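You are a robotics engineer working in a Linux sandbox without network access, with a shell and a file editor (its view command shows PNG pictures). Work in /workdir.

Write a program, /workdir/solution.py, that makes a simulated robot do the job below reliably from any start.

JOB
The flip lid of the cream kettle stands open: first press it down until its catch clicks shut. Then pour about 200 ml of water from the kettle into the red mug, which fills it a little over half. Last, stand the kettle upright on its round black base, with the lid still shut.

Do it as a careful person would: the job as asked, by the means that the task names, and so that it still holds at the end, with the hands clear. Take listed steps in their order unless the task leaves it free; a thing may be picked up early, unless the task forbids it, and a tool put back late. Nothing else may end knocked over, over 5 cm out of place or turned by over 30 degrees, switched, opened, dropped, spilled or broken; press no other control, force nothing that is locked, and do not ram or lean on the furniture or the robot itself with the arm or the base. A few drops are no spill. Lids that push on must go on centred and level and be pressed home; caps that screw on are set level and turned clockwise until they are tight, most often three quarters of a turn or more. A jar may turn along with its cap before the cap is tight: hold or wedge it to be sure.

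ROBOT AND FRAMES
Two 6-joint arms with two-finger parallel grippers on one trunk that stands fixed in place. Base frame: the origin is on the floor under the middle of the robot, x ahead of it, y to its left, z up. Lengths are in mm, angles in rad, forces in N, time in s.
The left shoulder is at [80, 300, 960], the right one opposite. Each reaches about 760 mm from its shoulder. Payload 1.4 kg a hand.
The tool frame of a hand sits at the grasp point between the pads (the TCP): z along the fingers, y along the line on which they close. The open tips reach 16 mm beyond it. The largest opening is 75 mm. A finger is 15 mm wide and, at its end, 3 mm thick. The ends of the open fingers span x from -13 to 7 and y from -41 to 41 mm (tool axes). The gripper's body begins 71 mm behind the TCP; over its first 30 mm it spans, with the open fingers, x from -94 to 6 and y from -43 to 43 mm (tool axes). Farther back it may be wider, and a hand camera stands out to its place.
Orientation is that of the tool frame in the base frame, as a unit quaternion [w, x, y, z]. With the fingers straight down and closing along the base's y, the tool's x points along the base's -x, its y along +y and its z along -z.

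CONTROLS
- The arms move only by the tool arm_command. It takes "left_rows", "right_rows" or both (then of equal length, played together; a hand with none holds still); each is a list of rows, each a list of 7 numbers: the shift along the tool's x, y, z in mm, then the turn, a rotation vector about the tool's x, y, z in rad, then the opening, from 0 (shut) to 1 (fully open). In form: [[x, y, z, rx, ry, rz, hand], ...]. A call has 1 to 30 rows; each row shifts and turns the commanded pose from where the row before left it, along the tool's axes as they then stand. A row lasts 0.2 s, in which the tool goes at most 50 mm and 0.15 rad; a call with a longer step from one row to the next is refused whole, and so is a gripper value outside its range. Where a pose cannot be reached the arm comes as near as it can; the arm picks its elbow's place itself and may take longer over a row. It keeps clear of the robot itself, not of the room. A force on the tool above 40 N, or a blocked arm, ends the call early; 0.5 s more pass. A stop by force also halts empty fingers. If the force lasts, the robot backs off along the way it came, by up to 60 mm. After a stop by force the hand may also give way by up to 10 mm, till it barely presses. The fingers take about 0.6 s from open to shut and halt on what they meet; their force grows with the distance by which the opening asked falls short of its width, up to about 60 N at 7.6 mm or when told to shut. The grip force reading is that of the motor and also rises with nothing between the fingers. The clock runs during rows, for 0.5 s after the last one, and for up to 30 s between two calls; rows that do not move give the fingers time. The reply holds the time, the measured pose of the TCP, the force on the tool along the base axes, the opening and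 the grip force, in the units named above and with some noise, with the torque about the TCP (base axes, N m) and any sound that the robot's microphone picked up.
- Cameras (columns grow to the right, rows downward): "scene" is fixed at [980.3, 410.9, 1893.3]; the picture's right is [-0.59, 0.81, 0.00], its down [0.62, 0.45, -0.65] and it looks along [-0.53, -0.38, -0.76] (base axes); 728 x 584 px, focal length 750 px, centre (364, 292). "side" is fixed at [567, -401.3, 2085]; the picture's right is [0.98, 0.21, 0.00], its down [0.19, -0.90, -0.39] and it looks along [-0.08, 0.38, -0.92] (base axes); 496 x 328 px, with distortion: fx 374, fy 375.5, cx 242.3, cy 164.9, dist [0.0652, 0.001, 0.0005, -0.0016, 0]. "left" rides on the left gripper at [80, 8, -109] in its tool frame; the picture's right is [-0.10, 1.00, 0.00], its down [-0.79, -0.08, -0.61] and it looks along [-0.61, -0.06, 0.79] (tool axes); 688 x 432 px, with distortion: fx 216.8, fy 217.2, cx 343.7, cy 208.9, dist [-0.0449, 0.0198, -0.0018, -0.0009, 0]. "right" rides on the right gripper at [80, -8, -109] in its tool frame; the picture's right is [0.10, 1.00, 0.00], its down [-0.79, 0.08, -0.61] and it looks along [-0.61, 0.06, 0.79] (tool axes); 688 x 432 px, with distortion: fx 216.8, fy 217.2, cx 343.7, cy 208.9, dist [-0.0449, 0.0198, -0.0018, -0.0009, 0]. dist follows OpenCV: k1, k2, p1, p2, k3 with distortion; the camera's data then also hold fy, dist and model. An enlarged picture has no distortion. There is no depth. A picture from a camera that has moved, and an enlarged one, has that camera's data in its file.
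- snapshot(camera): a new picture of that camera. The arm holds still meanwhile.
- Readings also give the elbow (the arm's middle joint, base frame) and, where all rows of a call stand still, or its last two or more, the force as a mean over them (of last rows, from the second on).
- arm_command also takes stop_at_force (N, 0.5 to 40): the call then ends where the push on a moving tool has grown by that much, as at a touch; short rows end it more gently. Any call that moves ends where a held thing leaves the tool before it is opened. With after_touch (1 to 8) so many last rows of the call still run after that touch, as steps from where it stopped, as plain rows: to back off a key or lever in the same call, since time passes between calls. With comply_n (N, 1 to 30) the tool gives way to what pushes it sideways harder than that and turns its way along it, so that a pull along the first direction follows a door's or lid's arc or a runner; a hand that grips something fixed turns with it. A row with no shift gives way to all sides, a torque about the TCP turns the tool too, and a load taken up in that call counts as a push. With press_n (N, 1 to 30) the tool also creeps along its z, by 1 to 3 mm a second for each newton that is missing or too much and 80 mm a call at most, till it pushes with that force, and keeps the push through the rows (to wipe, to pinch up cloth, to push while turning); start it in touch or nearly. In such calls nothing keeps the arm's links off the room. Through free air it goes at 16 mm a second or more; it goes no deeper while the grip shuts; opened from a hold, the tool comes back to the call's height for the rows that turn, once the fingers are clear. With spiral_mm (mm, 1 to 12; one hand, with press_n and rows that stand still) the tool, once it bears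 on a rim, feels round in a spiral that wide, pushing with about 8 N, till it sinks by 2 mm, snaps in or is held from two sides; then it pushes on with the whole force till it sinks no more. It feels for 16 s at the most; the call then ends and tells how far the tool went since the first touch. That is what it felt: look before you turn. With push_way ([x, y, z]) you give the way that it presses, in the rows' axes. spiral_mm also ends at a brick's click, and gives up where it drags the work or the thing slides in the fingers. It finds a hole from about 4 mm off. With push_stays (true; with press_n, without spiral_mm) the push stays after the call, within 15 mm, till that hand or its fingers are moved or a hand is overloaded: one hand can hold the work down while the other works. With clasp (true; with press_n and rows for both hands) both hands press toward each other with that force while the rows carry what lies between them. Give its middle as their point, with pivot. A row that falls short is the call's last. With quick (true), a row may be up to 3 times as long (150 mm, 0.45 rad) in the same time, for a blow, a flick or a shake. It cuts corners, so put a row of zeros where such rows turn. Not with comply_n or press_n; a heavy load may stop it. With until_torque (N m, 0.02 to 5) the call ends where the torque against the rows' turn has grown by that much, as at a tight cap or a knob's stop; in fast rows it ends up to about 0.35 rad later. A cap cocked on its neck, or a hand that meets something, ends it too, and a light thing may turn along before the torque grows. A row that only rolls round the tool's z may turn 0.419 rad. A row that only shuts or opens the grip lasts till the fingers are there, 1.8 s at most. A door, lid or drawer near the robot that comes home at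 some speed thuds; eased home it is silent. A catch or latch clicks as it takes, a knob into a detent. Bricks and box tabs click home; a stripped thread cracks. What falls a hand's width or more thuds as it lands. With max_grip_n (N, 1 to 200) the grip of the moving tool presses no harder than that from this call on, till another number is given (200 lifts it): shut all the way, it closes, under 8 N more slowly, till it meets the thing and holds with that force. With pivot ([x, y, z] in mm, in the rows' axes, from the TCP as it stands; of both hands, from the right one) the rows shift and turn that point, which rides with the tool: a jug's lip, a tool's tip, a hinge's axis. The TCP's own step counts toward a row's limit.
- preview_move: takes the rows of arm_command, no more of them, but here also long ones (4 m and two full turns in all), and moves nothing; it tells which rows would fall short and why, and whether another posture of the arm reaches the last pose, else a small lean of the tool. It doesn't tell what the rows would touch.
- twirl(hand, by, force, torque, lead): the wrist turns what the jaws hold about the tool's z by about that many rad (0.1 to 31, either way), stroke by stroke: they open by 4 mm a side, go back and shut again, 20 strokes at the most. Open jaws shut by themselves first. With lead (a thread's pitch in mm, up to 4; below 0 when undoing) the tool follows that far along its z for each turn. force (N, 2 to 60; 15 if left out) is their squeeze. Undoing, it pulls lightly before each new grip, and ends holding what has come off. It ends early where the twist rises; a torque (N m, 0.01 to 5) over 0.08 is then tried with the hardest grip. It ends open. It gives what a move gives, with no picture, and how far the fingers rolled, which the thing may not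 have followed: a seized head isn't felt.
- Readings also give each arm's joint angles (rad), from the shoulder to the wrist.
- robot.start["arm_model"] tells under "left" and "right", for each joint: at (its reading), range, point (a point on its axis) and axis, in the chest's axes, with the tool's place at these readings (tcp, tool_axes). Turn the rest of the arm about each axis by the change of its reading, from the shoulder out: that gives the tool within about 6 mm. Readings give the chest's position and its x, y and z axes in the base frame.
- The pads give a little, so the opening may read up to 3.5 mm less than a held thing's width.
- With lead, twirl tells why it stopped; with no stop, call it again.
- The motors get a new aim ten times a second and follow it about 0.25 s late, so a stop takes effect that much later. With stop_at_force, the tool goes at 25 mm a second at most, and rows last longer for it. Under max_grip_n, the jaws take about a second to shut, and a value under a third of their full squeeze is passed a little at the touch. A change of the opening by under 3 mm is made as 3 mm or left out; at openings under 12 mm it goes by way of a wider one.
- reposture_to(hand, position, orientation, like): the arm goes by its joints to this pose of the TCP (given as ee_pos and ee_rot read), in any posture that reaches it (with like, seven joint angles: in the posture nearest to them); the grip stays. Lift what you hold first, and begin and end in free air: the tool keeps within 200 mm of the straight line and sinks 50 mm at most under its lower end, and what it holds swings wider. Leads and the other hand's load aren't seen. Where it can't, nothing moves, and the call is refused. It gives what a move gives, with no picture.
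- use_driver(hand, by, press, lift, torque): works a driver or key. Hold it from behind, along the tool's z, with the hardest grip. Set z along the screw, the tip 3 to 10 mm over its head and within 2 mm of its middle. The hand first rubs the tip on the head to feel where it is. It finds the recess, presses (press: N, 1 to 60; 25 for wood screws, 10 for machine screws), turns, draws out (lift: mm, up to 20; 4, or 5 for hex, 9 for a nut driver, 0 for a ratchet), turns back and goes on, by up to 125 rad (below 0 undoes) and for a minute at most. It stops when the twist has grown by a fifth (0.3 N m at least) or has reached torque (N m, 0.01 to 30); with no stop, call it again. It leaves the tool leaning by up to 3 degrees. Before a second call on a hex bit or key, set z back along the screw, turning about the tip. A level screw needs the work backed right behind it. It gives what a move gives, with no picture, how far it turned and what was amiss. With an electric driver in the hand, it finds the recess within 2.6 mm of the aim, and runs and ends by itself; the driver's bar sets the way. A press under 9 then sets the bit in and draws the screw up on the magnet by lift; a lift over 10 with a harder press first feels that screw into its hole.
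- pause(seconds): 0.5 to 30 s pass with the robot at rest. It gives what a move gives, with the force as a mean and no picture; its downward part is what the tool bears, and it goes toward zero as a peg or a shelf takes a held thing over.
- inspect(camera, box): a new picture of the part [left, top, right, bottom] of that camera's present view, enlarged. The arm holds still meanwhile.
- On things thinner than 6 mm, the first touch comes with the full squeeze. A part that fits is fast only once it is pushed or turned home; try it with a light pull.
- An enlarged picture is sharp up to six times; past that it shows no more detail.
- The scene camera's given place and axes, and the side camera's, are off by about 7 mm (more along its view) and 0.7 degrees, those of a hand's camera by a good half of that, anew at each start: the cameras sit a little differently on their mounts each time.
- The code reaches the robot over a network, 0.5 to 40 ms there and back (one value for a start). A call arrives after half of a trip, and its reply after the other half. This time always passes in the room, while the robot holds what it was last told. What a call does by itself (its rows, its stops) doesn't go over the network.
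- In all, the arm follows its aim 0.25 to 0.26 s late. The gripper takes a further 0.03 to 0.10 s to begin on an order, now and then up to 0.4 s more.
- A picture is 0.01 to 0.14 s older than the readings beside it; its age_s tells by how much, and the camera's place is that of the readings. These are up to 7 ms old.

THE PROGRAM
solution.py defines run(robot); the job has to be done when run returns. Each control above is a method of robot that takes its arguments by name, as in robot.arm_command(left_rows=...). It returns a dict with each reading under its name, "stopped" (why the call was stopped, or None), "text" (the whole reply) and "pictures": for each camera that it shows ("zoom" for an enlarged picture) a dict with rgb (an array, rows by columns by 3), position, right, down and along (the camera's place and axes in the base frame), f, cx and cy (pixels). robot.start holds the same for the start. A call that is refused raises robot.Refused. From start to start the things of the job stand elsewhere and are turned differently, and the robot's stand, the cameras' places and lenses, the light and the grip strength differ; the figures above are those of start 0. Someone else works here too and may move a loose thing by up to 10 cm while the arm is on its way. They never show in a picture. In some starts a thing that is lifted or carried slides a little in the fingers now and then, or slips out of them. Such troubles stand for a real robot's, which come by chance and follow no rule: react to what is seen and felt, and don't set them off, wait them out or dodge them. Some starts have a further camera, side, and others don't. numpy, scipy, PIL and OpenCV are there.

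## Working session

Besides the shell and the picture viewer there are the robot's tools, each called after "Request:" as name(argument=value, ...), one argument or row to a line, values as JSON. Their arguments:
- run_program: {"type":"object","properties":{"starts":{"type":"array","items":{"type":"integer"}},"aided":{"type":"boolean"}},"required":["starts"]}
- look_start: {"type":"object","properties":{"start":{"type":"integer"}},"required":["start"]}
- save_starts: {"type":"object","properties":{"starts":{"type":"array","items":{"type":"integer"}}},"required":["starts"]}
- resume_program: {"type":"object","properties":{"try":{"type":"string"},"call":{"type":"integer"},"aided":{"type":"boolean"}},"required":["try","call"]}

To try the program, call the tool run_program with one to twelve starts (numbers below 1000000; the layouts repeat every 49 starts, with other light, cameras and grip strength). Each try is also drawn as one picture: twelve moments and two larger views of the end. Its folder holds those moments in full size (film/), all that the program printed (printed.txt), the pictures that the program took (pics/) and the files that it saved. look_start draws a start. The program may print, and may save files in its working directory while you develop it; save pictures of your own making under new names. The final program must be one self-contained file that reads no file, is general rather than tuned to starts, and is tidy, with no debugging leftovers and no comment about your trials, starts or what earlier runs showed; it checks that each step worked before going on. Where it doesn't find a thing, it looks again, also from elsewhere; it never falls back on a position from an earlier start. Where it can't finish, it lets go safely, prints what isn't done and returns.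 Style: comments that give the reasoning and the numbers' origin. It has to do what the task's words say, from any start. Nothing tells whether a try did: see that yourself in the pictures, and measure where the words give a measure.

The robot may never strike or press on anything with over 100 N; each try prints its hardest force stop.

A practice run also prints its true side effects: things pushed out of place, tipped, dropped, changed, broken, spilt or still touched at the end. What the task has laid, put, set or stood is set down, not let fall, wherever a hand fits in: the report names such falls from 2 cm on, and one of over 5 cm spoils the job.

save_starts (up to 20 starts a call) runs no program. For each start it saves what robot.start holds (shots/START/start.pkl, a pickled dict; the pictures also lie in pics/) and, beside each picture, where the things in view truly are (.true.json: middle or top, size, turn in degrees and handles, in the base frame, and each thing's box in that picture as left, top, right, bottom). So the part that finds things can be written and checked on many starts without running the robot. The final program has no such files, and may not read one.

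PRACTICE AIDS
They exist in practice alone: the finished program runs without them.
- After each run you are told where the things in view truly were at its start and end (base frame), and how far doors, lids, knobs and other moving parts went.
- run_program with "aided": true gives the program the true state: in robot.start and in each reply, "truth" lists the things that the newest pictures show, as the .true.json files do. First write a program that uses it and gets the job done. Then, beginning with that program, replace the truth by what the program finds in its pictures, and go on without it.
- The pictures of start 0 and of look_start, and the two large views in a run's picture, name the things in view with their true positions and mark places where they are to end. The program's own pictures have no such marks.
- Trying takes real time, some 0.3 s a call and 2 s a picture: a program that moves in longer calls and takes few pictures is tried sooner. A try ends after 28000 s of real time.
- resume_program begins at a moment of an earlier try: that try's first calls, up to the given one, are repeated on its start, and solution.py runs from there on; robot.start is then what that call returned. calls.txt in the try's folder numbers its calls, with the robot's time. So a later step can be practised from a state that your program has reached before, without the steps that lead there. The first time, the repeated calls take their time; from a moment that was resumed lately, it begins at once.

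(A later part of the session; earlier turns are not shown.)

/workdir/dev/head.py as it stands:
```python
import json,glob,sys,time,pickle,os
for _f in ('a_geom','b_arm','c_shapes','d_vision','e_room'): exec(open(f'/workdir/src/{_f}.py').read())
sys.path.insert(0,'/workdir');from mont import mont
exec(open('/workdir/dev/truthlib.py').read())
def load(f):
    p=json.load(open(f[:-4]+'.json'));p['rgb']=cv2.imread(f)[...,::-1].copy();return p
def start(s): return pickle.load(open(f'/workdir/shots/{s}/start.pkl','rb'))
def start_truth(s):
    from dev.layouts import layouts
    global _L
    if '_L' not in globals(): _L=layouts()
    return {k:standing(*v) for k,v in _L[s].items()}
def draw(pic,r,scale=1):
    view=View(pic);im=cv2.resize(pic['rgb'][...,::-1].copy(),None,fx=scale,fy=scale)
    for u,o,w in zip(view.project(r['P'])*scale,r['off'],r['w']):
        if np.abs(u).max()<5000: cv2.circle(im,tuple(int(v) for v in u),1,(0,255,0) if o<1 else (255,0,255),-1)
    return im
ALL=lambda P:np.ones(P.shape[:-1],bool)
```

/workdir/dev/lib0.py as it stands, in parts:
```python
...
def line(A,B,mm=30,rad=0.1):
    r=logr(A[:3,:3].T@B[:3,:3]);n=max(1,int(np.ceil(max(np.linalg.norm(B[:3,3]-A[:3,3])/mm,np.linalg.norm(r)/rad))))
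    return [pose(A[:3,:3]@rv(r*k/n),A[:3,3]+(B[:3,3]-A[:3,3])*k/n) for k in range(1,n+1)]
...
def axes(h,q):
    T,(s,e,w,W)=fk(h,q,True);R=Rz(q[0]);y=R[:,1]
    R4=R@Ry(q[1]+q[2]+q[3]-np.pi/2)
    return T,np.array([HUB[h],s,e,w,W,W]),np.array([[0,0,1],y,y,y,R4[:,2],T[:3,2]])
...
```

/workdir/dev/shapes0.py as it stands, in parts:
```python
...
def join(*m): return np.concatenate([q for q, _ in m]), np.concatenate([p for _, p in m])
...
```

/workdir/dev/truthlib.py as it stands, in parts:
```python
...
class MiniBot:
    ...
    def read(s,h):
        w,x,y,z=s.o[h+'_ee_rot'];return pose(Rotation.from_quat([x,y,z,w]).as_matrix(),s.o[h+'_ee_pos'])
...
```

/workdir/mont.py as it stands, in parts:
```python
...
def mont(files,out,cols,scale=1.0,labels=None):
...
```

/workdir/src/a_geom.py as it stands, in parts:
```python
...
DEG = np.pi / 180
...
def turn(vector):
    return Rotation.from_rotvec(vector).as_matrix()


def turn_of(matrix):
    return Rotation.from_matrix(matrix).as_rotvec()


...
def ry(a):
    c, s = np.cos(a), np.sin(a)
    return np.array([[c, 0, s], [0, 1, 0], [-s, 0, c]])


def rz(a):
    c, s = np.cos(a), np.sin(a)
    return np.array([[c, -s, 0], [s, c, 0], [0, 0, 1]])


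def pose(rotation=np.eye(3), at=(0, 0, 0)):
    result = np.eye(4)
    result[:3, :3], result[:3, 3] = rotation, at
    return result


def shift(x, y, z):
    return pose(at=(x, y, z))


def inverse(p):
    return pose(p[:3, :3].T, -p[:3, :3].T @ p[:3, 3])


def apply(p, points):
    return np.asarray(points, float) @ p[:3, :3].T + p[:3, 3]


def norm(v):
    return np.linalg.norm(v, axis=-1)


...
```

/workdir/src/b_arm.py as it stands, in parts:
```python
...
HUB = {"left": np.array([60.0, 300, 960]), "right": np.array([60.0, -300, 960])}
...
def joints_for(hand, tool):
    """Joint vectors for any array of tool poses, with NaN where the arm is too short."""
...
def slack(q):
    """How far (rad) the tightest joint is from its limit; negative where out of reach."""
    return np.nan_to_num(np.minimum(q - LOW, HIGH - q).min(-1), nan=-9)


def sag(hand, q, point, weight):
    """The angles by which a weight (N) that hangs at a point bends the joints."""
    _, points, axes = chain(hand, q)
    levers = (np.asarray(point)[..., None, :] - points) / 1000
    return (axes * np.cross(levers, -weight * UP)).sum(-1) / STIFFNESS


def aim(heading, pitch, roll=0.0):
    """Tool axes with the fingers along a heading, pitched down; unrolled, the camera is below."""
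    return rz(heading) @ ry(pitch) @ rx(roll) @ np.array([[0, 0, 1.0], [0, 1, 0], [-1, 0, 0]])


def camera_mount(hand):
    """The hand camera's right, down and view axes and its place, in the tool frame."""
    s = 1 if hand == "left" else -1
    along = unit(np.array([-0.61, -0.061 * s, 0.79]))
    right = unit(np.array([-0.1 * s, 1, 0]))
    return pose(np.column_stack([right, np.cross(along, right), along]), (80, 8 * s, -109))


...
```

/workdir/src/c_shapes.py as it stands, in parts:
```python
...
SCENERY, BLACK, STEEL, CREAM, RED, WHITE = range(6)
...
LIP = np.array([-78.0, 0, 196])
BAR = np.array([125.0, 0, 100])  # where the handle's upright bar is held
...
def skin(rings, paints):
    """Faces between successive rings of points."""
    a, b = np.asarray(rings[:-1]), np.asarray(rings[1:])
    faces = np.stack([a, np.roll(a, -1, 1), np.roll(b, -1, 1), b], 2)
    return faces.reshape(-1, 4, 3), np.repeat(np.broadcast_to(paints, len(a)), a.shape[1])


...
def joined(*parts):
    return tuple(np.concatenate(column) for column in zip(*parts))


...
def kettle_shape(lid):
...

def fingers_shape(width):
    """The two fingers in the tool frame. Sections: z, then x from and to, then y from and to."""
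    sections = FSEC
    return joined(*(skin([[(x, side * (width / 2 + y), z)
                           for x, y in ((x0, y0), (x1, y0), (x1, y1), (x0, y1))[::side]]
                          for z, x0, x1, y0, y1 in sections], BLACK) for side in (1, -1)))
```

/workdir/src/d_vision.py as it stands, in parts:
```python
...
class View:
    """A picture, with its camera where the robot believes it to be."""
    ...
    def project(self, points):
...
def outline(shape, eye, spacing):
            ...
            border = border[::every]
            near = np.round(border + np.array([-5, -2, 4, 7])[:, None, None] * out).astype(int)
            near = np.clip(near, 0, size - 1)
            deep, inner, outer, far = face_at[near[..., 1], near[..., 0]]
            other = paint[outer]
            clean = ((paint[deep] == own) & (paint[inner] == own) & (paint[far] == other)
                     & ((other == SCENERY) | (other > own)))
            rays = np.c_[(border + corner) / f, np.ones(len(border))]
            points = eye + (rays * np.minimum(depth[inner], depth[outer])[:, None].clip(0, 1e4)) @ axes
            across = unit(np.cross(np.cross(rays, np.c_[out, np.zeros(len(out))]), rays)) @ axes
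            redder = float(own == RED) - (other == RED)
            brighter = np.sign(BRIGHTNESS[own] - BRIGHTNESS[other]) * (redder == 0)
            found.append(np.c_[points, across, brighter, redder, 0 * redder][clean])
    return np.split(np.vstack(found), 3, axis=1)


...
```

View /workdir/v/a.png

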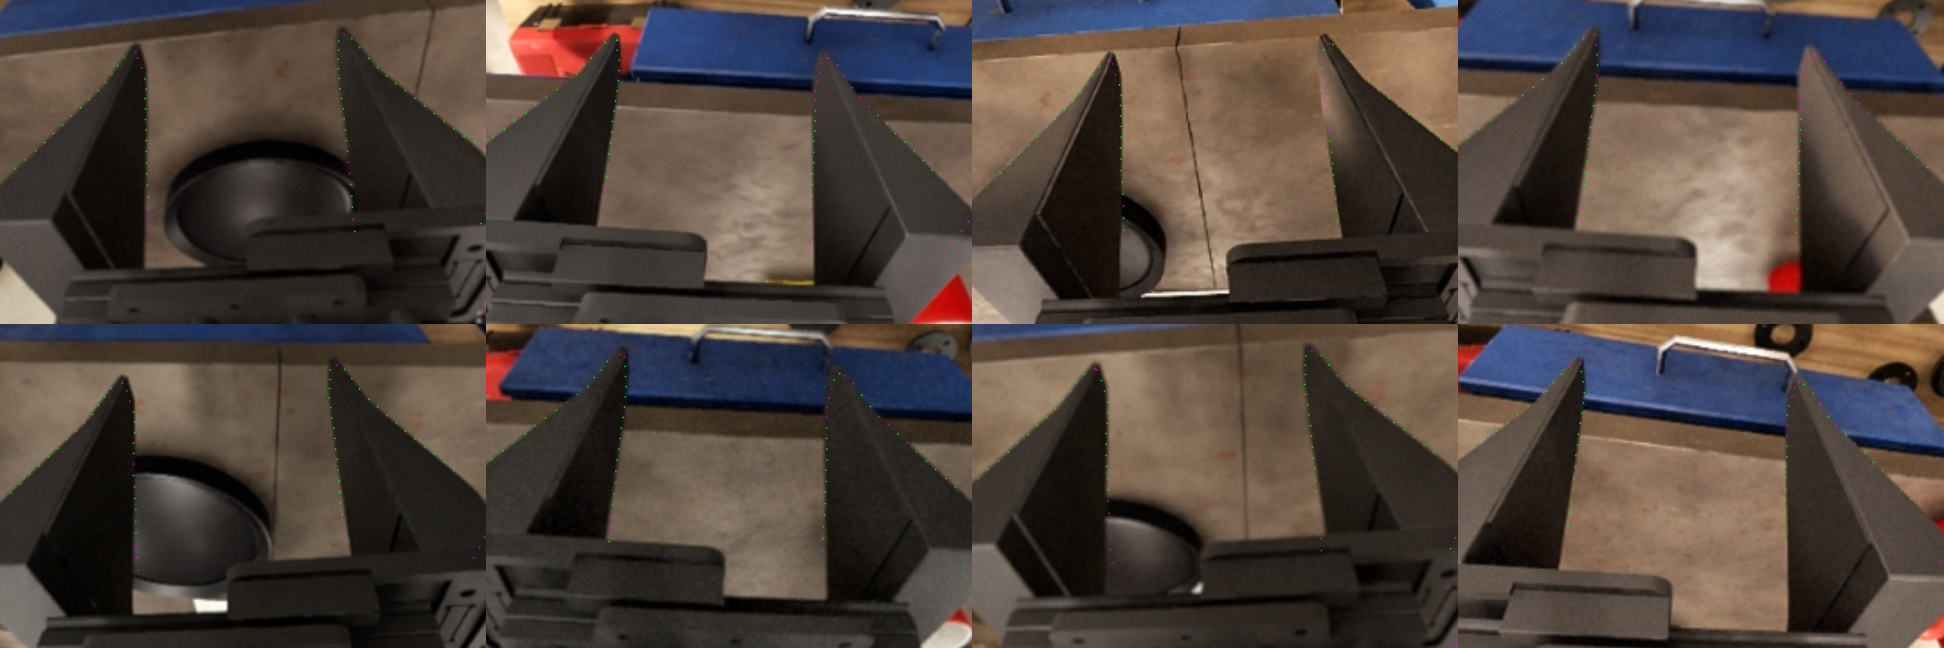

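```bash
cd /workdir && cat > t.py <<'E'
exec(open('dev/head.py').read())
from scipy.optimize import least_squares
items=[]
for s in range(39):
    st=start(s)
    for h in HUB:
        p=st['pictures'][h];v=View(p);cam=pose(v.axes.T,v.eye);M=camera_mount(h)
        items.append([p,v,cam@inverse(M),st[h+'_grip_width'],h])
print(camera_mount('left').round(4))
def prior(T,v):
    A=np.eye(6);A[:3,:3]=v.axes.T;A[3:,3:]=v.axes.T;A[:3,3:]=np.cross(v.axes,T[:3,3]-v.eye).T
    return A@np.diag(np.array([4,4,8,.007,.007,.007])**2)@A.T
FSEC=np.array([[17,-6,7,0,2],[12,-10,7,0,4],[4,-16,7,0,5.4],[-4,-23,7,0,7],[-14,-33,7,0,11],[-26,-46,7,0,16],[-40,-64,7,0,21.5],[-54,-93,7,0,24]],float)[::-1]
for it in range(7):
    F=[];Q=[];ims=[]
    for p,v,T,w,h in items:
        vis=lambda P:(lambda L:(L[:,2]>-36)&(L[:,0]>-40))(apply(inverse(T),P))
        at,after,shown,q=fit(v,fingers_shape(w),T,prior(T,v),vis);r=fit.last;Q.append(q)
        if len(ims)<4: ims.append(draw(p,r,3)[480:1020,630:1440])
        F.append((inverse(at)@T,apply(inverse(T),(r['P']+r['miss'][:,None]*r['N'])[r['w']>.3]),(r['N']@T[:3,:3])[r['w']>.3],w,h))
    D=np.array([np.r_[apply(f[0],camera_mount(f[4])[:3,3])-camera_mount(f[4])[:3,3],turn_of(f[0][:3,:3])] for f in F]);m=D.mean(0)
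    print('q',np.percentile(Q,[0,10,50,90]),'mean',m*[1,1,1,57,57,57],'sd',(D[:,:3]@camera_mount('left')[:3,:3]).std(0),D[:,3:].std(0)*57)
    G=inverse(pose(turn(m[3:]*[0,1,0]),np.array([80,0,-109])+m[:3]*[1,0,1])@shift(-80,0,109))
    O=[];I=[];TIP=[]
    for A,X,N,w,h in F:
        A=G@A;e=apply(A,camera_mount(h)[:3,3]);X=apply(A,X);d=X-e
        sd=np.sign(X[:,1]);outer=N[:,1]*sd>.3;inner=N[:,1]*sd<-.3
        a=e+d*((7-e[0])/d[:,0])[:,None];O+=list(np.c_[a[:,2],abs(a[:,1])-w/2][outer]);TIP+=list(a[(abs(N[:,1])<.5)&(a[:,2]>10),2])
        a=e+d*((sd*w/2-e[1])/d[:,1])[:,None];I+=list(np.c_[X[:,2],abs(X[:,1])-w/2,a[:,2],a[:,0]][inner])
    O,I=map(np.array,(O,I));print(len(TIP),np.median(TIP))
    for r in FSEC[1:-1]:
        k=abs(O[:,0]-r[0])<4;r[4]+=np.median(O[k,1]-np.interp(O[k,0],FSEC[:,0],FSEC[:,4]))
    for r in FSEC[2:]:
        k=abs(I[:,0]-r[0])<5
        if k.sum()>30: r[3]+=np.median(I[k,1]-np.interp(I[k,0],FSEC[:,0],FSEC[:,3]))
    FSEC[:2,3]=FSEC[2,3]
print(FSEC);im=np.full((540,810,3),255,np.uint8)
for z,y in O: cv2.circle(im,(int(400+z*10),int(400-y*10)),0,(255,0,0),-1)
for z,y in I[:,:2]: cv2.circle(im,(int(400+z*10),int(400-y*10)),0,(0,0,255),-1)
for k in range(-40,30,10): cv2.line(im,(400+k*10,0),(400+k*10,540),(200,200,200));cv2.line(im,(0,400+k*10),(810,400+k*10),(200,200,200))
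mont(ims[:2]+[im],'v/a.png',3,.8)
E
python t.py
```

```text
[[  -0.1    -0.79   -0.61   80.  ]
 [   0.99   -0.08   -0.06    8.  ]
 [   0.     -0.61    0.79 -109.  ]
 [   0.      0.      0.      1.  ]]
q [0.37 0.67 0.83 0.92] mean [ 0.58  0.38  5.96  0.01  0.08 -0.02] sd [1.87 2.51 4.05] [0.07 0.07 0.07]
115 12.46212704674653
q [0.23 0.45 0.64 0.74] mean [-0.9   0.04  7.93 -0.01  0.16 -0.  ] sd [2.01 4.25 3.94] [0.07 0.07 0.06]
19 11.352298030936822
q [0.27 0.39 0.51 0.66] mean [-1.1  -0.2   7.5  -0.03  0.14  0.02] sd [1.89 4.87 3.96] [0.09 0.07 0.07]
28 11.310564683623525
q [0.31 0.39 0.52 0.59] mean [-0.89 -0.16  6.7  -0.04  0.12  0.02] sd [2.17 5.66 3.91] [0.09 0.08 0.07]
43 11.804675011949357
q [0.25 0.35 0.49 0.58] mean [-0.93 -0.35  6.78 -0.05  0.11  0.04] sd [2.14 5.5  4.09] [0.08 0.09 0.06]
57 12.313031379244975
q [0.25 0.38 0.49 0.58] mean [-0.12 -0.11  5.85 -0.05  0.1   0.02] sd [2.28 5.4  4.39] [0.07 0.09 0.06]
48 11.270591088927816
q [0.27 0.36 0.49 0.59] mean [-0.23 -0.51  6.48 -0.04  0.11  0.03] sd [1.97 4.43 4.06] [0.07 0.09 0.06]
56 12.030740257600428
[[-54.   -93.     7.    -5.38  24.  ]
 [-40.   -64.     7.    -5.38   6.44]
 [-26.   -46.     7.    -5.38   3.28]
 [-14.   -33.     7.    -4.12   2.56]
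 [ -4.   -23.     7.    -3.34   2.  ]
 [  4.   -16.     7.    -1.73   1.44]
 [ 12.   -10.     7.     0.08   2.05]
 [ 17.    -6.     7.    -0.32   2.  ]]
```

```bash
cd /workdir && python - <<'E'
s=open('t.py').read()
s=s.replace("FSEC=np.array([[17,-6,7,0,2],[12,-10,7,0,4],[4,-16,7,0,5.4],[-4,-23,7,0,7],[-14,-33,7,0,11],[-26,-46,7,0,16],[-40,-64,7,0,21.5],[-54,-93,7,0,24]],float)[::-1]",
"FSEC=np.array([[16,-5,4,0,2.5],[10,-10,4,0,4.5],[2,-16,4,0,6],[-6,-23,4,0,8],[-16,-33,4,0,12],[-28,-46,4,0,17],[-42,-64,4,0,22.5],[-60,-93,4,0,26]],float)[::-1]")
s=s.replace("(7-e[0])","(4-e[0])")
s=s.replace("print(len(TIP),np.median(TIP))","print(len(TIP),np.median(TIP),FSEC[:,3].round(1),FSEC[:,4].round(1))")
s=s.replace("(L[:,2]>-36)&(L[:,0]>-40)","(L[:,2]>-40)&(L[:,0]>-40)")
open('t.py','w').write(s)
E
python t.py
```

```text
[[  -0.1    -0.79   -0.61   80.  ]
 [   0.99   -0.08   -0.06    8.  ]
 [   0.     -0.61    0.79 -109.  ]
 [   0.      0.      0.      1.  ]]
q [0.5  0.71 0.84 0.92] mean [-1.35  0.33  3.3   0.01  0.01 -0.02] sd [1.87 2.46 4.24] [0.09 0.06 0.1 ]
123 17.36348768865959 [0. 0. 0. 0. 0. 0. 0. 0.] [26.  22.5 17.  12.   8.   6.   4.5  2.5]
q [0.22 0.51 0.63 0.72] mean [-2.16  0.19  6.69  0.02  0.09 -0.02] sd [2.07 2.77 3.81] [0.07 0.06 0.09]
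105 15.720184119283047 [-3.  -3.  -3.  -2.6 -2.1 -1.5 -0.7  0.1] [26.  22.8 16.9 11.8  8.4  6.7  5.3  2.5]
q [0.22 0.38 0.57 0.67] mean [-2.1   0.13  6.99  0.01  0.1  -0.01] sd [2.48 3.41 3.99] [0.07 0.07 0.1 ]
103 14.295501047002475 [-4.4 -4.4 -4.4 -3.8 -3.  -2.3 -1.1  0.1] [26.  22.2 16.4 11.5  8.1  6.7  5.2  2.5]
q [0.18 0.33 0.54 0.65] mean [-1.72  0.08  6.3   0.01  0.09 -0.01] sd [2.32 3.78 4.16] [0.07 0.08 0.09]
101 13.46219420663354 [-4.8 -4.8 -4.8 -4.3 -3.3 -2.6 -1.   0.1] [26.  21.8 15.9 10.9  7.8  6.4  4.9  2.5]
q [0.21 0.35 0.55 0.66] mean [-2.07 -0.02  6.4   0.01  0.1  -0.01] sd [2.1  4.07 4.  ] [0.08 0.08 0.09]
107 13.236418495990378 [-5.  -5.  -5.  -4.2 -3.3 -2.7 -0.8  0.1] [26.  21.  15.2 10.2  7.3  6.   4.4  2.5]
q [0.22 0.36 0.55 0.66] mean [-2.13  0.02  5.78  0.    0.1  -0.01] sd [2.17 4.37 4.19] [0.09 0.08 0.1 ]
100 13.727706261208375 [-4.9 -4.9 -4.9 -4.  -3.3 -2.5 -0.5  0.1] [26.  20.7 14.8  9.8  7.3  5.9  4.3  2.5]
q [0.18 0.33 0.55 0.67] mean [-1.9   0.04  5.27 -0.    0.09 -0.01] sd [2.21 4.62 4.32] [0.1  0.09 0.1 ]
107 13.661957825520417 [-4.9 -4.9 -4.9 -4.1 -3.2 -2.4 -0.3  0.1] [26.  20.6 14.8  9.8  7.2  6.   4.3  2.5]
[[-60.   -93.     4.    -4.75  26.  ]
 [-42.   -64.     4.    -4.75  20.51]
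 [-28.   -46.     4.    -4.75  14.66]
 [-16.   -33.     4.    -3.95   9.72]
 [ -6.   -23.     4.    -3.13   7.09]
 [  2.   -16.     4.    -2.37   5.9 ]
 [ 10.   -10.     4.    -0.28   4.31]
 [ 16.    -5.     4.     0.07   2.5 ]]
```

```bash
cd /workdir && python - <<'E'
s=open('src/d_vision.py').read()
s=s.replace("""            points = eye + (rays * np.minimum(depth[inner], depth[outer])[:, None].clip(0, 1e4)) @ axes
""","""            face = np.where(depth[inner] <= depth[outer], inner, outer)
            plane, ends = normals[face] @ axes.T, local[face]
            hit = (plane * ends[:, 0]).sum(1) / np.minimum((plane * rays).sum(1), -1e-9)
            points = eye + (rays * hit.clip(ends[..., 2].min(1), ends[..., 2].max(1))[:, None]) @ axes
""")
open('src/d_vision.py','w').write(s)
E
python t.py
```

```text
[[  -0.1    -0.79   -0.61   80.  ]
 [   0.99   -0.08   -0.06    8.  ]
 [   0.     -0.61    0.79 -109.  ]
 [   0.      0.      0.      1.  ]]
q [0.31 0.68 0.83 0.94] mean [-0.95  0.36  3.17 -0.    0.01 -0.02] sd [1.88 2.65 4.49] [0.11 0.07 0.09]
121 16.689247614615468 [0. 0. 0. 0. 0. 0. 0. 0.] [26.  22.5 17.  12.   8.   6.   4.5  2.5]
q [0.48 0.68 0.89 0.97] mean [-1.18  0.35  3.52 -0.    0.04 -0.02] sd [1.88 3.06 4.65] [0.09 0.08 0.09]
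137 16.27741171212716 [ 1.4  1.4  1.4  0.4 -0.2 -0.3 -0.1 -0.1] [26.  22.4 16.6 11.5  8.1  6.4  5.1  2.5]
q [0.5  0.7  0.89 0.98] mean [-1.51  0.35  3.35 -0.01  0.04 -0.02] sd [1.88 2.77 4.57] [0.09 0.07 0.09]
136 16.986946118414416 [ 1.6  1.6  1.6  0.4 -0.4 -0.4 -0.2 -0.1] [26.  22.3 16.3 11.1  8.   6.4  5.2  2.5]
q [0.51 0.68 0.9  0.97] mean [-1.34  0.35  3.77 -0.    0.05 -0.02] sd [1.87 3.03 4.58] [0.09 0.08 0.09]
146 16.33505476347863 [ 1.6  1.6  1.6  0.4 -0.4 -0.5 -0.2 -0.1] [26.  22.5 16.5 11.3  8.2  6.5  5.4  2.5]
q [0.35 0.67 0.89 0.98] mean [-1.31  0.4   3.59 -0.01  0.05 -0.02] sd [1.87 3.02 4.49] [0.09 0.07 0.08]
138 16.34460938053372 [ 1.5  1.5  1.5  0.3 -0.5 -0.5 -0.3 -0.1] [26.  22.3 16.4 11.2  8.1  6.4  5.4  2.5]
q [0.29 0.65 0.9  0.98] mean [-1.27  0.39  3.88 -0.    0.06 -0.02] sd [1.86 3.23 4.54] [0.09 0.08 0.08]
133 15.710120091604196 [ 1.5  1.5  1.5  0.3 -0.5 -0.5 -0.3 -0.1] [26.  22.2 16.3 11.1  8.   6.3  5.3  2.5]
q [0.32 0.62 0.91 0.98] mean [-1.5   0.4   3.73 -0.01  0.05 -0.02] sd [1.85 3.27 4.63] [0.09 0.08 0.08]
133 15.846737866817094 [ 1.5  1.5  1.5  0.3 -0.5 -0.6 -0.4 -0. ] [26.  21.9 15.9 10.8  7.8  6.1  5.   2.5]
[[-60.   -93.     4.     1.41  26.  ]
 [-42.   -64.     4.     1.41  21.95]
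 [-28.   -46.     4.     1.41  15.93]
 [-16.   -33.     4.     0.23  10.8 ]
 [ -6.   -23.     4.    -0.58   7.78]
 [  2.   -16.     4.    -0.61   6.08]
 [ 10.   -10.     4.    -0.38   5.05]
 [ 16.    -5.     4.     0.01   2.5 ]]
```

```bash
cd /workdir && cat > t.py <<'E'
exec(open('dev/head.py').read())
items=[]
for s in range(39):
    st=start(s)
    for h in HUB:
        p=st['pictures'][h];v=View(p);cam=pose(v.axes.T,v.eye);M=camera_mount(h)
        items.append([p,v,cam@inverse(M),st[h+'_grip_width'],h])
def prior(T,v):
    A=np.eye(6);A[:3,:3]=v.axes.T;A[3:,3:]=v.axes.T;A[:3,3:]=np.cross(v.axes,T[:3,3]-v.eye).T
    return A@np.diag(np.array([2.2,2.2,5,.005,.005,.005])**2)@A.T
for dy,dx,zlim in ((0,0,-40),(0.9,0,-40),(0.9,1.5,-40),(0.9,0,-30)):
    FSEC=np.array([[16,-5,4,0,2.5],[10,-10,4,-.2,5.1],[2,-16,4,-.4,6.4],[-6,-23,4,-.4,8.1],[-16,-33,4,.4,11.2],[-28,-46,4,1.5,16.4],[-42,-64,4,1.5,22.4],[-60,-93,4,1.5,26]],float)[::-1]+[0,dx,dx,dy,dy]
    D=[];Q=[];S=[];ims=[]
    for p,v,T,w,h in items:
        vis=lambda P:(lambda L:(L[:,2]>zlim)&(L[:,0]>-40))(apply(inverse(T),P))
        at,after,shown,q=fit(v,fingers_shape(w),T,prior(T,v),vis);Q.append(q)
        D.append((at[:3,3]-T[:3,3])@v.axes.T);S.append(np.sqrt(np.diag(v.axes@after[:3,:3]@v.axes.T)));ims.append(draw(p,fit.last,3)[480:900,630:1440])
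    D=np.array(D);Q=np.array(Q);print(dy,dx,'q',np.percentile(Q,[0,10,50,90]),'mean',D[Q>.7].mean(0),'sd',D[Q>.7].std(0),'post',np.mean(S,0),np.corrcoef(D[Q>.7].T)[1,2])
    if dy and not dx and zlim==-40: o=np.argsort(Q)[[0,2,4,6,30,40]];mont([ims[i] for i in o],'v/a.png',3,.75,[('%.2f'%Q[i],D[i].round(1)) for i in o])
E
python t.py
```

```text
0 0 q [0.66 0.76 0.9  0.97] mean [-0.46  0.59 -3.54] sd [1.91 2.36 4.23] post [0.26 0.46 0.95] 0.1444406465476606
0.9 0 q [0.66 0.77 0.89 0.97] mean [-0.47  0.24 -0.1 ] sd [1.96 2.44 4.35] post [0.27 0.45 0.96] 0.13706450901771758
0.9 1.5 q [0.66 0.77 0.88 0.97] mean [-0.53  1.36  0.94] sd [1.96 2.43 4.39] post [0.26 0.45 0.96] 0.12096123244016059
0.9 0 q [0.58 0.74 0.88 0.96] mean [-0.5   0.25 -0.01] sd [1.95 2.38 4.38] post [0.27 0.54 0.97] 0.12434633077580767
```

```bash
cd /workdir && python - <<'E'
s=open('src/c_shapes.py').read()
s=s[:s.index('def fingers_shape')]+'''def fingers_shape(width):
    """The two fingers in the tool frame, from their sections: z, least x, least y, greatest y."""
    sections = [(-60, -93, 2.4, 26.9), (-42, -64, 2.4, 23.3), (-28, -46, 2.4, 17.3),
                (-16, -33, 1.3, 12.1), (-6, -23, 0.5, 9), (2, -16, 0.5, 7.3), (10, -10, 0.7, 6),
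                (16, -5, 0.9, 3.4)]
    return joined(*(skin([[(x, side * (width / 2 + y), z)
                           for x, y in ((x0, y0), (4, y0), (4, y1), (x0, y1))[::side]]
                          for z, x0, y0, y1 in sections], BLACK) for side in (1, -1)))
'''
open('src/c_shapes.py','w').write(s)
E
cat > t.py <<'E'
exec(open('dev/head.py').read())
def grasp(side,pitch=8*DEG,depth=26): return pose(aim(side*90*DEG,pitch),BAR)@shift(0,0,depth)
Y=np.arange(-270,90,5)
def rng(m):
    if not m.any(): return '-'
    return ','.join('%d..%d'%(Y[i],Y[(i+np.argmin(np.roll(m,-i))-1)%len(Y)]) for i in range(len(Y)) if m[i] and not m[i-1])
def ok(m,th,h,side,w,lim=.18):
    K=np.array([pose(rz(a*DEG)@ry(-th*DEG),m+[0,0,h])@shift(*-LIP) for a in Y]);q=joints_for('right',K@grasp(side));sg=sag('right',q,(K@[0,0,78,1])[:,:3],w)
    return (slack(q)>0.03)&(slack(q-sg)>.05)&(np.nan_to_num(np.abs(sg).max(1),nan=9)<lim)
for s in range(0,39,2):
    m=start_truth(s)['mug'][:3,3]+[0,0,95];o='%2d %s'%(s,m[:2].round())
    for side in (1,-1):
        o+=' | side%+d '%side+'  '.join('%d:%s'%(th,rng(ok(m,th,h,side,w))) for th,h,w in((55,60,14),(65,40,13),(75,30,12.5),(90,30,10)))
    print(o)
E
python t.py
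```

```text
 0 [ 513. -267.] | side+1 55:-145..-145,-45..-35  65:-145..-135,-35..-30  75:-145..-125,-20..-20  90:-145..-105,-20..-10 | side-1 55:-205..-205,45..50  65:-215..-205,35..40  75:-225..-205,25..30  90:-250..-205,20..30
 2 [ 476. -280.] | side+1 55:-145..-145,-45..-30  65:-145..-135,-35..-20  75:-145..-125,-25..-20  90:-145..-105,-25..-15 | side-1 55:-210..-205,35..50  65:-220..-210,25..40  75:-230..-210,25..30  90:-250..-210,20..30
 4 [ 567. -235.] | side+1 55:-145..-145  65:-145..-135  75:-145..-125  90:-145..-100,-15..-15 | side-1 55:-200..-200  65:-215..-200  75:-225..-200  90:-245..-200,30..30
 6 [ 541. -354.] | side+1 55:-160..-155  65:-155..-145  75:-155..-135  90:-155..-115,-30..-20 | side-1 55:-215..-215  65:-225..-215  75:-235..-215  90:-260..-215,10..15
 8 [ 402. -291.] | side+1 55:-145..-145,-55..-25  65:-145..-135,-45..-25  75:-145..-125,-30..-25  90:-140..-105,-30..-20 | side-1 55:-210..-210,30..55  65:-220..-215,30..45  75:-230..-215,25..35  90:-250..-215,25..30
10 [ 500. -294.] | side+1 55:-150..-150,-45..-35  65:-150..-140,-35..-25  75:-150..-130,-25..-20  90:-150..-105,-25..-15 | side-1 55:-210..-210,40..50  65:-220..-210,30..40  75:-230..-210,20..25  90:-250..-210,20..25
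12 [ 583. -317.] | side+1 55:-155..-155  65:-155..-140  75:-155..-130  90:-155..-110 | side-1 55:-210..-210  65:-220..-210  75:-230..-210  90:-255..-210
14 [ 552. -240.] | side+1 55:-145..-145  65:-145..-135  75:-145..-125  90:-145..-100,-15..-10 | side-1 55:-200..-200  65:-215..-200  75:-225..-205  90:-245..-205,25..30
16 [ 409. -252.] | side+1 55:-140..-140,-45..-20  65:-140..-130,-35..-20  75:-135..-120,-25..-15  90:-135..-100,-20..-15 | side-1 55:-205..-205,35..60  65:-215..-205,35..50  75:-225..-205,30..40  90:-245..-210,30..40
18 [ 416. -233.] | side+1 55:-45..-15  65:-135..-130,-30..-15  75:-135..-120,-20..-15  90:-135..-95,-20..-10 | side-1 55:-200..-200,40..65  65:-210..-205,35..55  75:-220..-205,35..40  90:-240..-205,30..40
20 [ 459. -252.] | side+1 55:-140..-140,-45..-20  65:-140..-130,-35..-15  75:-140..-125,-20..-15  90:-140..-100,-20..-10 | side-1 55:-205..-205,35..55  65:-215..-205,30..45  75:-225..-205,30..35  90:-245..-205,25..35
22 [ 535. -261.] | side+1 55:-145..-145  65:-145..-135  75:-145..-125  90:-145..-105,-20..-10 | side-1 55:-205..-205,50..50  65:-215..-205  75:-225..-205  90:-250..-205,20..30
24 [ 520. -318.] | side+1 55:-155..-155,-50..-45  65:-150..-140,-40..-35  75:-150..-130,-30..-25  90:-150..-110,-25..-20 | side-1 55:-210..-210,40..45  65:-225..-210,30..35  75:-230..-215,20..25  90:-255..-215,15..20
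26 [ 544. -355.] | side+1 55:-160..-155  65:-155..-145  75:-155..-135  90:-155..-115,-30..-20 | side-1 55:-215..-215  65:-225..-215  75:-235..-215  90:-260..-215,10..15
28 [ 623. -301.] | side+1 55:-155..-150  65:-150..-140  75:-150..-130  90:-150..-105 | side-1 55:-210..-205  65:-220..-210  75:-230..-210  90:-255..-210
30 [ 487. -396.] | side+1 55:-165..-165,-60..-50  65:-160..-150,-50..-40  75:-160..-140,-40..-30  90:-160..-120,-40..-30 | side-1 55:-225..-220,25..35  65:-235..-225,15..25  75:-245..-225,5..15  90:-265..-225,5..15
32 [ 434. -217.] | side+1 55:-135..-135,-40..-15  65:-135..-125,-30..-10  75:-135..-115,-15..-10  90:-135..-95,-15..-5 | side-1 55:-200..-200,40..65  65:-210..-200,35..55  75:-220..-200,35..40  90:-240..-200,30..40
34 [ 556. -226.] | side+1 55:-145..-145  65:-140..-130  75:-140..-120  90:-140..-100,-15..-10 | side-1 55:-200..-200  65:-210..-200  75:-220..-200  90:-245..-200,30..30
36 [ 440. -211.] | side+1 55:-135..-135,-40..-15  65:-135..-125,-30..-10  75:-135..-115,-15..-10  90:-135..-95,-15..-5 | side-1 55:-200..-200,40..65  65:-210..-200,35..55  75:-215..-200,35..40  90:-240..-200,30..40
38 [ 542. -430.] | side+1 55:-165..-165  65:-165..-155  75:-165..-145  90:-165..-120,-40..-35 | side-1 55:-225..-225  65:-235..-225  75:-245..-225  90:-270..-225,5..10
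```

```bash
cd /workdir && cat > t.py <<'E'
exec(open('dev/head.py').read())
sh=kettle_shape(LID_OPEN);sp=np.diag(np.array([14,14,10,.012,.012,.02])**2);ims=[];lab=[]
for s in range(39):
    st=start(s);best=None
    for cam in ('scene','side'):
        v=View(st['pictures'][cam]);K=start_truth(s)['kettle'];e=v.eye-K[:3,3];el=np.arctan2(e[2]-196,norm(e[:2]))/DEG
        if best is None or (55<el<80 and cam=='scene') or (best[0]<55): best=(el,cam,v)
    el,cam,v=best
    at,_,shown,q=fit(v,sh,K,sp,ALL);e=apply(inverse(at),v.eye);a=np.arctan2(-e[1],-e[0])+np.linspace(-.5,.5,60)
    z=np.arange(130,10,-.5);r=np.interp(z,[28,75,125],[76,72,66])
    P=apply(at,np.stack([r[:,None]*np.cos(a),r[:,None]*np.sin(a),z[:,None]+0*a],-1));uv=(v.project(P)-.5).astype(np.float32)
    im=cv2.remap(st['pictures'][cam]['rgb'][...,::-1].copy(),uv[...,0],uv[...,1],cv2.INTER_CUBIC);im=cv2.resize(np.clip(im*1.5,0,255).astype(np.uint8),(140,240))
    for k in range(20,130,20): cv2.line(im,(0,(130-k)*2),(12,(130-k)*2),(0,0,255));cv2.putText(im,str(k),(12,(130-k)*2+4),0,.35,(0,255,255))
    ims.append(im);lab.append('%d %d'%(s,el))
mont(ims,'v/a.png',13,1,lab)
E
python t.py
```

```text
(no output)
```

View /workdir/v/a.png

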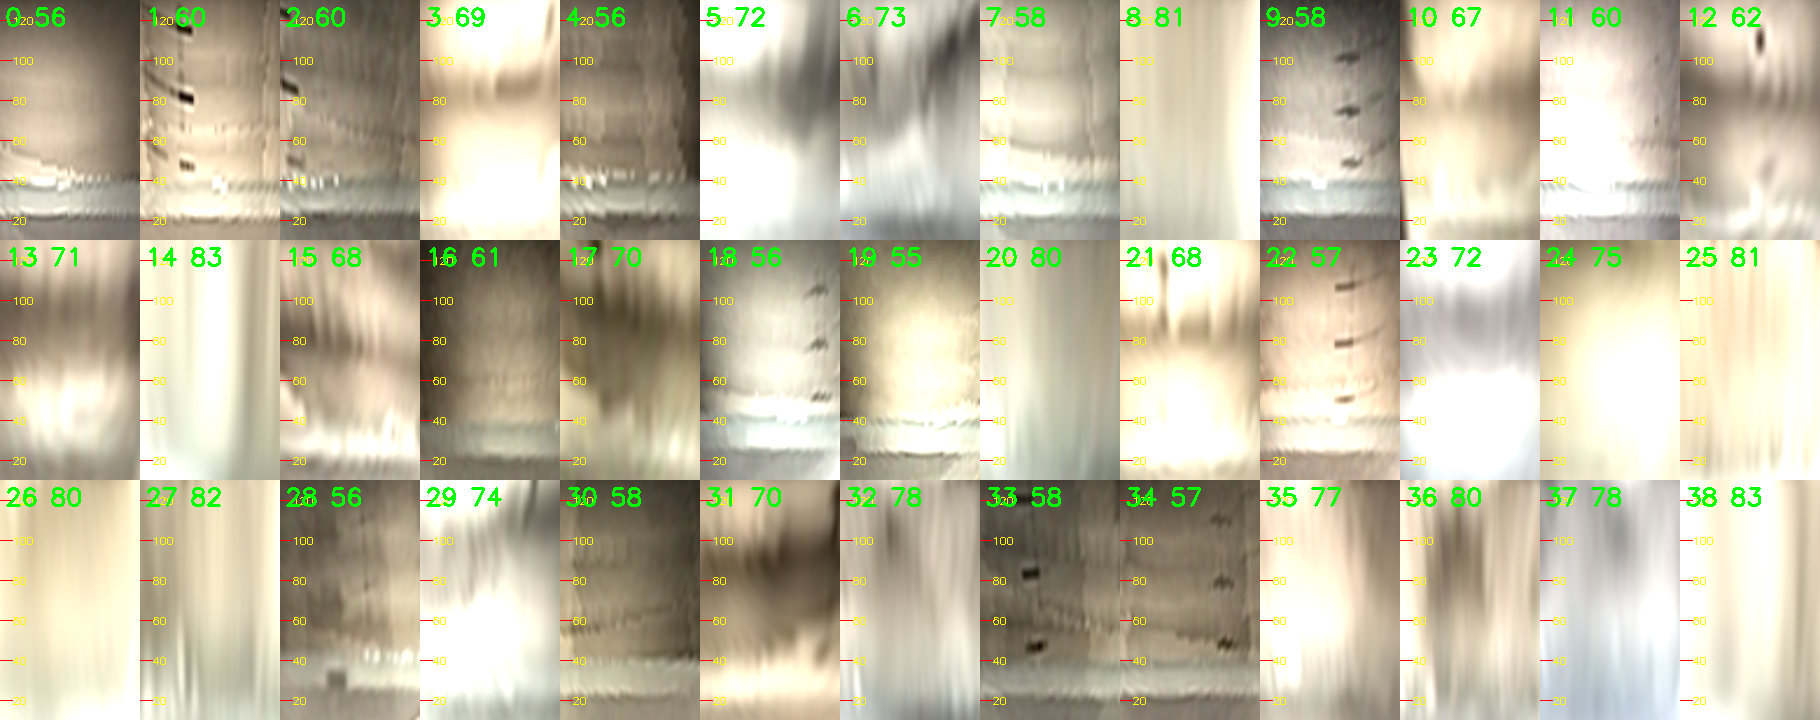

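```bash
cd /workdir
cat > t.py <<'E'
exec(open('dev/head.py').read())
g=np.mgrid[-80:80:1.,-80:80:1.,20:196:1.].reshape(3,-1).T+.5
g=g[norm(g[:,:2])<np.interp(g[:,2],[28,75,125,175,193.4],[78,74,67.9,62.6,59.2])-2.5]
print([(z,(g[:,2]<z).sum()//1000) for z in (36,39,42,49,78,106)])
for th in (60,64,68,70,72,74,76,78,80,82,84,86,88,90):
    up=np.array([np.sin(th*DEG),0,np.cos(th*DEG)]);h=g@up
    print(th,[(h<np.array(p)@up).sum()//1000 for p in ((-76,0,196),(-68,0,196),(-63,0,175),(-58,0,196))])
E
python t.py; grep -A1 "^th" runs/016_start17/printed.txt | cut -c1-170 | grep ^th | cut -c1-5,40-
```

```text
[(36, np.int64(284)), (39, np.int64(337)), (42, np.int64(389)), (49, np.int64(510)), (78, np.int64(988)), (106, np.int64(1412))]
60 [np.int64(824), np.int64(972), np.int64(840), np.int64(1171)]
64 [np.int64(647), np.int64(790), np.int64(695), np.int64(987)]
68 [np.int64(488), np.int64(622), np.int64(561), np.int64(813)]
70 [np.int64(415), np.int64(543), np.int64(499), np.int64(730)]
72 [np.int64(346), np.int64(469), np.int64(439), np.int64(650)]
74 [np.int64(283), np.int64(399), np.int64(383), np.int64(573)]
76 [np.int64(225), np.int64(333), np.int64(330), np.int64(501)]
78 [np.int64(171), np.int64(270), np.int64(278), np.int64(429)]
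80 [np.int64(124), np.int64(213), np.int64(229), np.int64(362)]
82 [np.int64(82), np.int64(160), np.int64(185), np.int64(299)]
84 [np.int64(48), np.int64(113), np.int64(143), np.int64(240)]
86 [np.int64(22), np.int64(72), np.int64(105), np.int64(184)]
88 [np.int64(5), np.int64(38), np.int64(71), np.int64(134)]
90 [np.int64(0), np.int64(13), np.int64(41), np.int64(88)]
th60  tau [-0.2   3.71  3.87  1.29  0.17 -0.1 ] w 20.7 K [ 383. -421. 1059.] yaw -139.5 pour 64.5 side -0.0
th63  tau [ 0.22  4.1   3.82  1.26  0.39 -0.04] w 20.7 K [ 376. -426. 1062.] yaw -139.6 pour 67.5 side -0.3
th66  tau [-0.21  3.34  4.18  1.22 -0.42  0.13] w 20.7 K [ 372. -431. 1068.] yaw -139.7 pour 69.9 side -0.2
th68  tau [-0.48  3.2   3.75  1.12 -0.23  0.09] w 20.7 K [ 373. -432. 1068.] yaw -139.6 pour 72.2 side 0.0
th70  tau [-0.88  3.51  4.54  1.25 -0.68  0.21] w 20.7 K [ 372. -432. 1067.] yaw -139.9 pour 75.1 side -0.4
th71  tau [-0.53  4.13  5.46  1.36 -0.96  0.46] w 20.7 K [ 373. -431. 1073.] yaw -139.4 pour 75.8 side -0.5
th72  tau [-1.39  3.27  4.87  1.22 -1.2   0.35] w 20.7 K [ 373. -432. 1079.] yaw -139.6 pour 77.2 side -0.3
th73  tau [-0.69  3.87  5.12  1.29 -1.02  0.39] w 20.7 K [ 377. -430. 1086.] yaw -139.4 pour 77.4 side -0.1
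th74  tau [-0.77  3.6   4.75  1.17 -0.94  0.41] w 20.7 K [ 374. -430. 1089.] yaw -139.4 pour 78.9 side -0.4
th75  tau [-1.05  3.19  4.68  1.1  -1.25  0.4 ] w 20.7 K [ 376. -431. 1090.] yaw -139.5 pour 79.9 side -0.2
th76  tau [-0.94  3.6   4.64  1.02 -1.08  0.54] w 20.7 K [ 379. -429. 1095.] yaw -139.3 pour 80.2 side 0.2
th77  tau [-0.69  3.31  4.18  0.93 -0.96  0.44] w 20.7 K [ 376. -430. 1101.] yaw -139.5 pour 81.3 side 0.2
th78  tau [-1.09  3.07  4.15  0.84 -1.18  0.52] w 20.7 K [ 376. -428. 1103.] yaw -139.6 pour 82.4 side 0.0
th79  tau [-1.25  2.9   4.13  0.83 -1.27  0.48] w 20.7 K [ 379. -427. 1104.] yaw -139.3 pour 83.3 side -0.1
th80  tau [-0.98  2.82  4.04  0.74 -1.36  0.53] w 20.7 K [ 379. -427. 1109.] yaw -139.5 pour 84.1 side -0.1
th81  tau [-0.66  2.89  4.08  0.76 -1.37  0.54] w 20.7 K [ 380. -427. 1110.] yaw -139.4 pour 85.2 side 0.1
th70  tau [1.14 4.   3.08 0.88 0.41 0.24] w 20.7 K [ 381. -423. 1089.] yaw -139.6 pour 72.9 side 1.1
```

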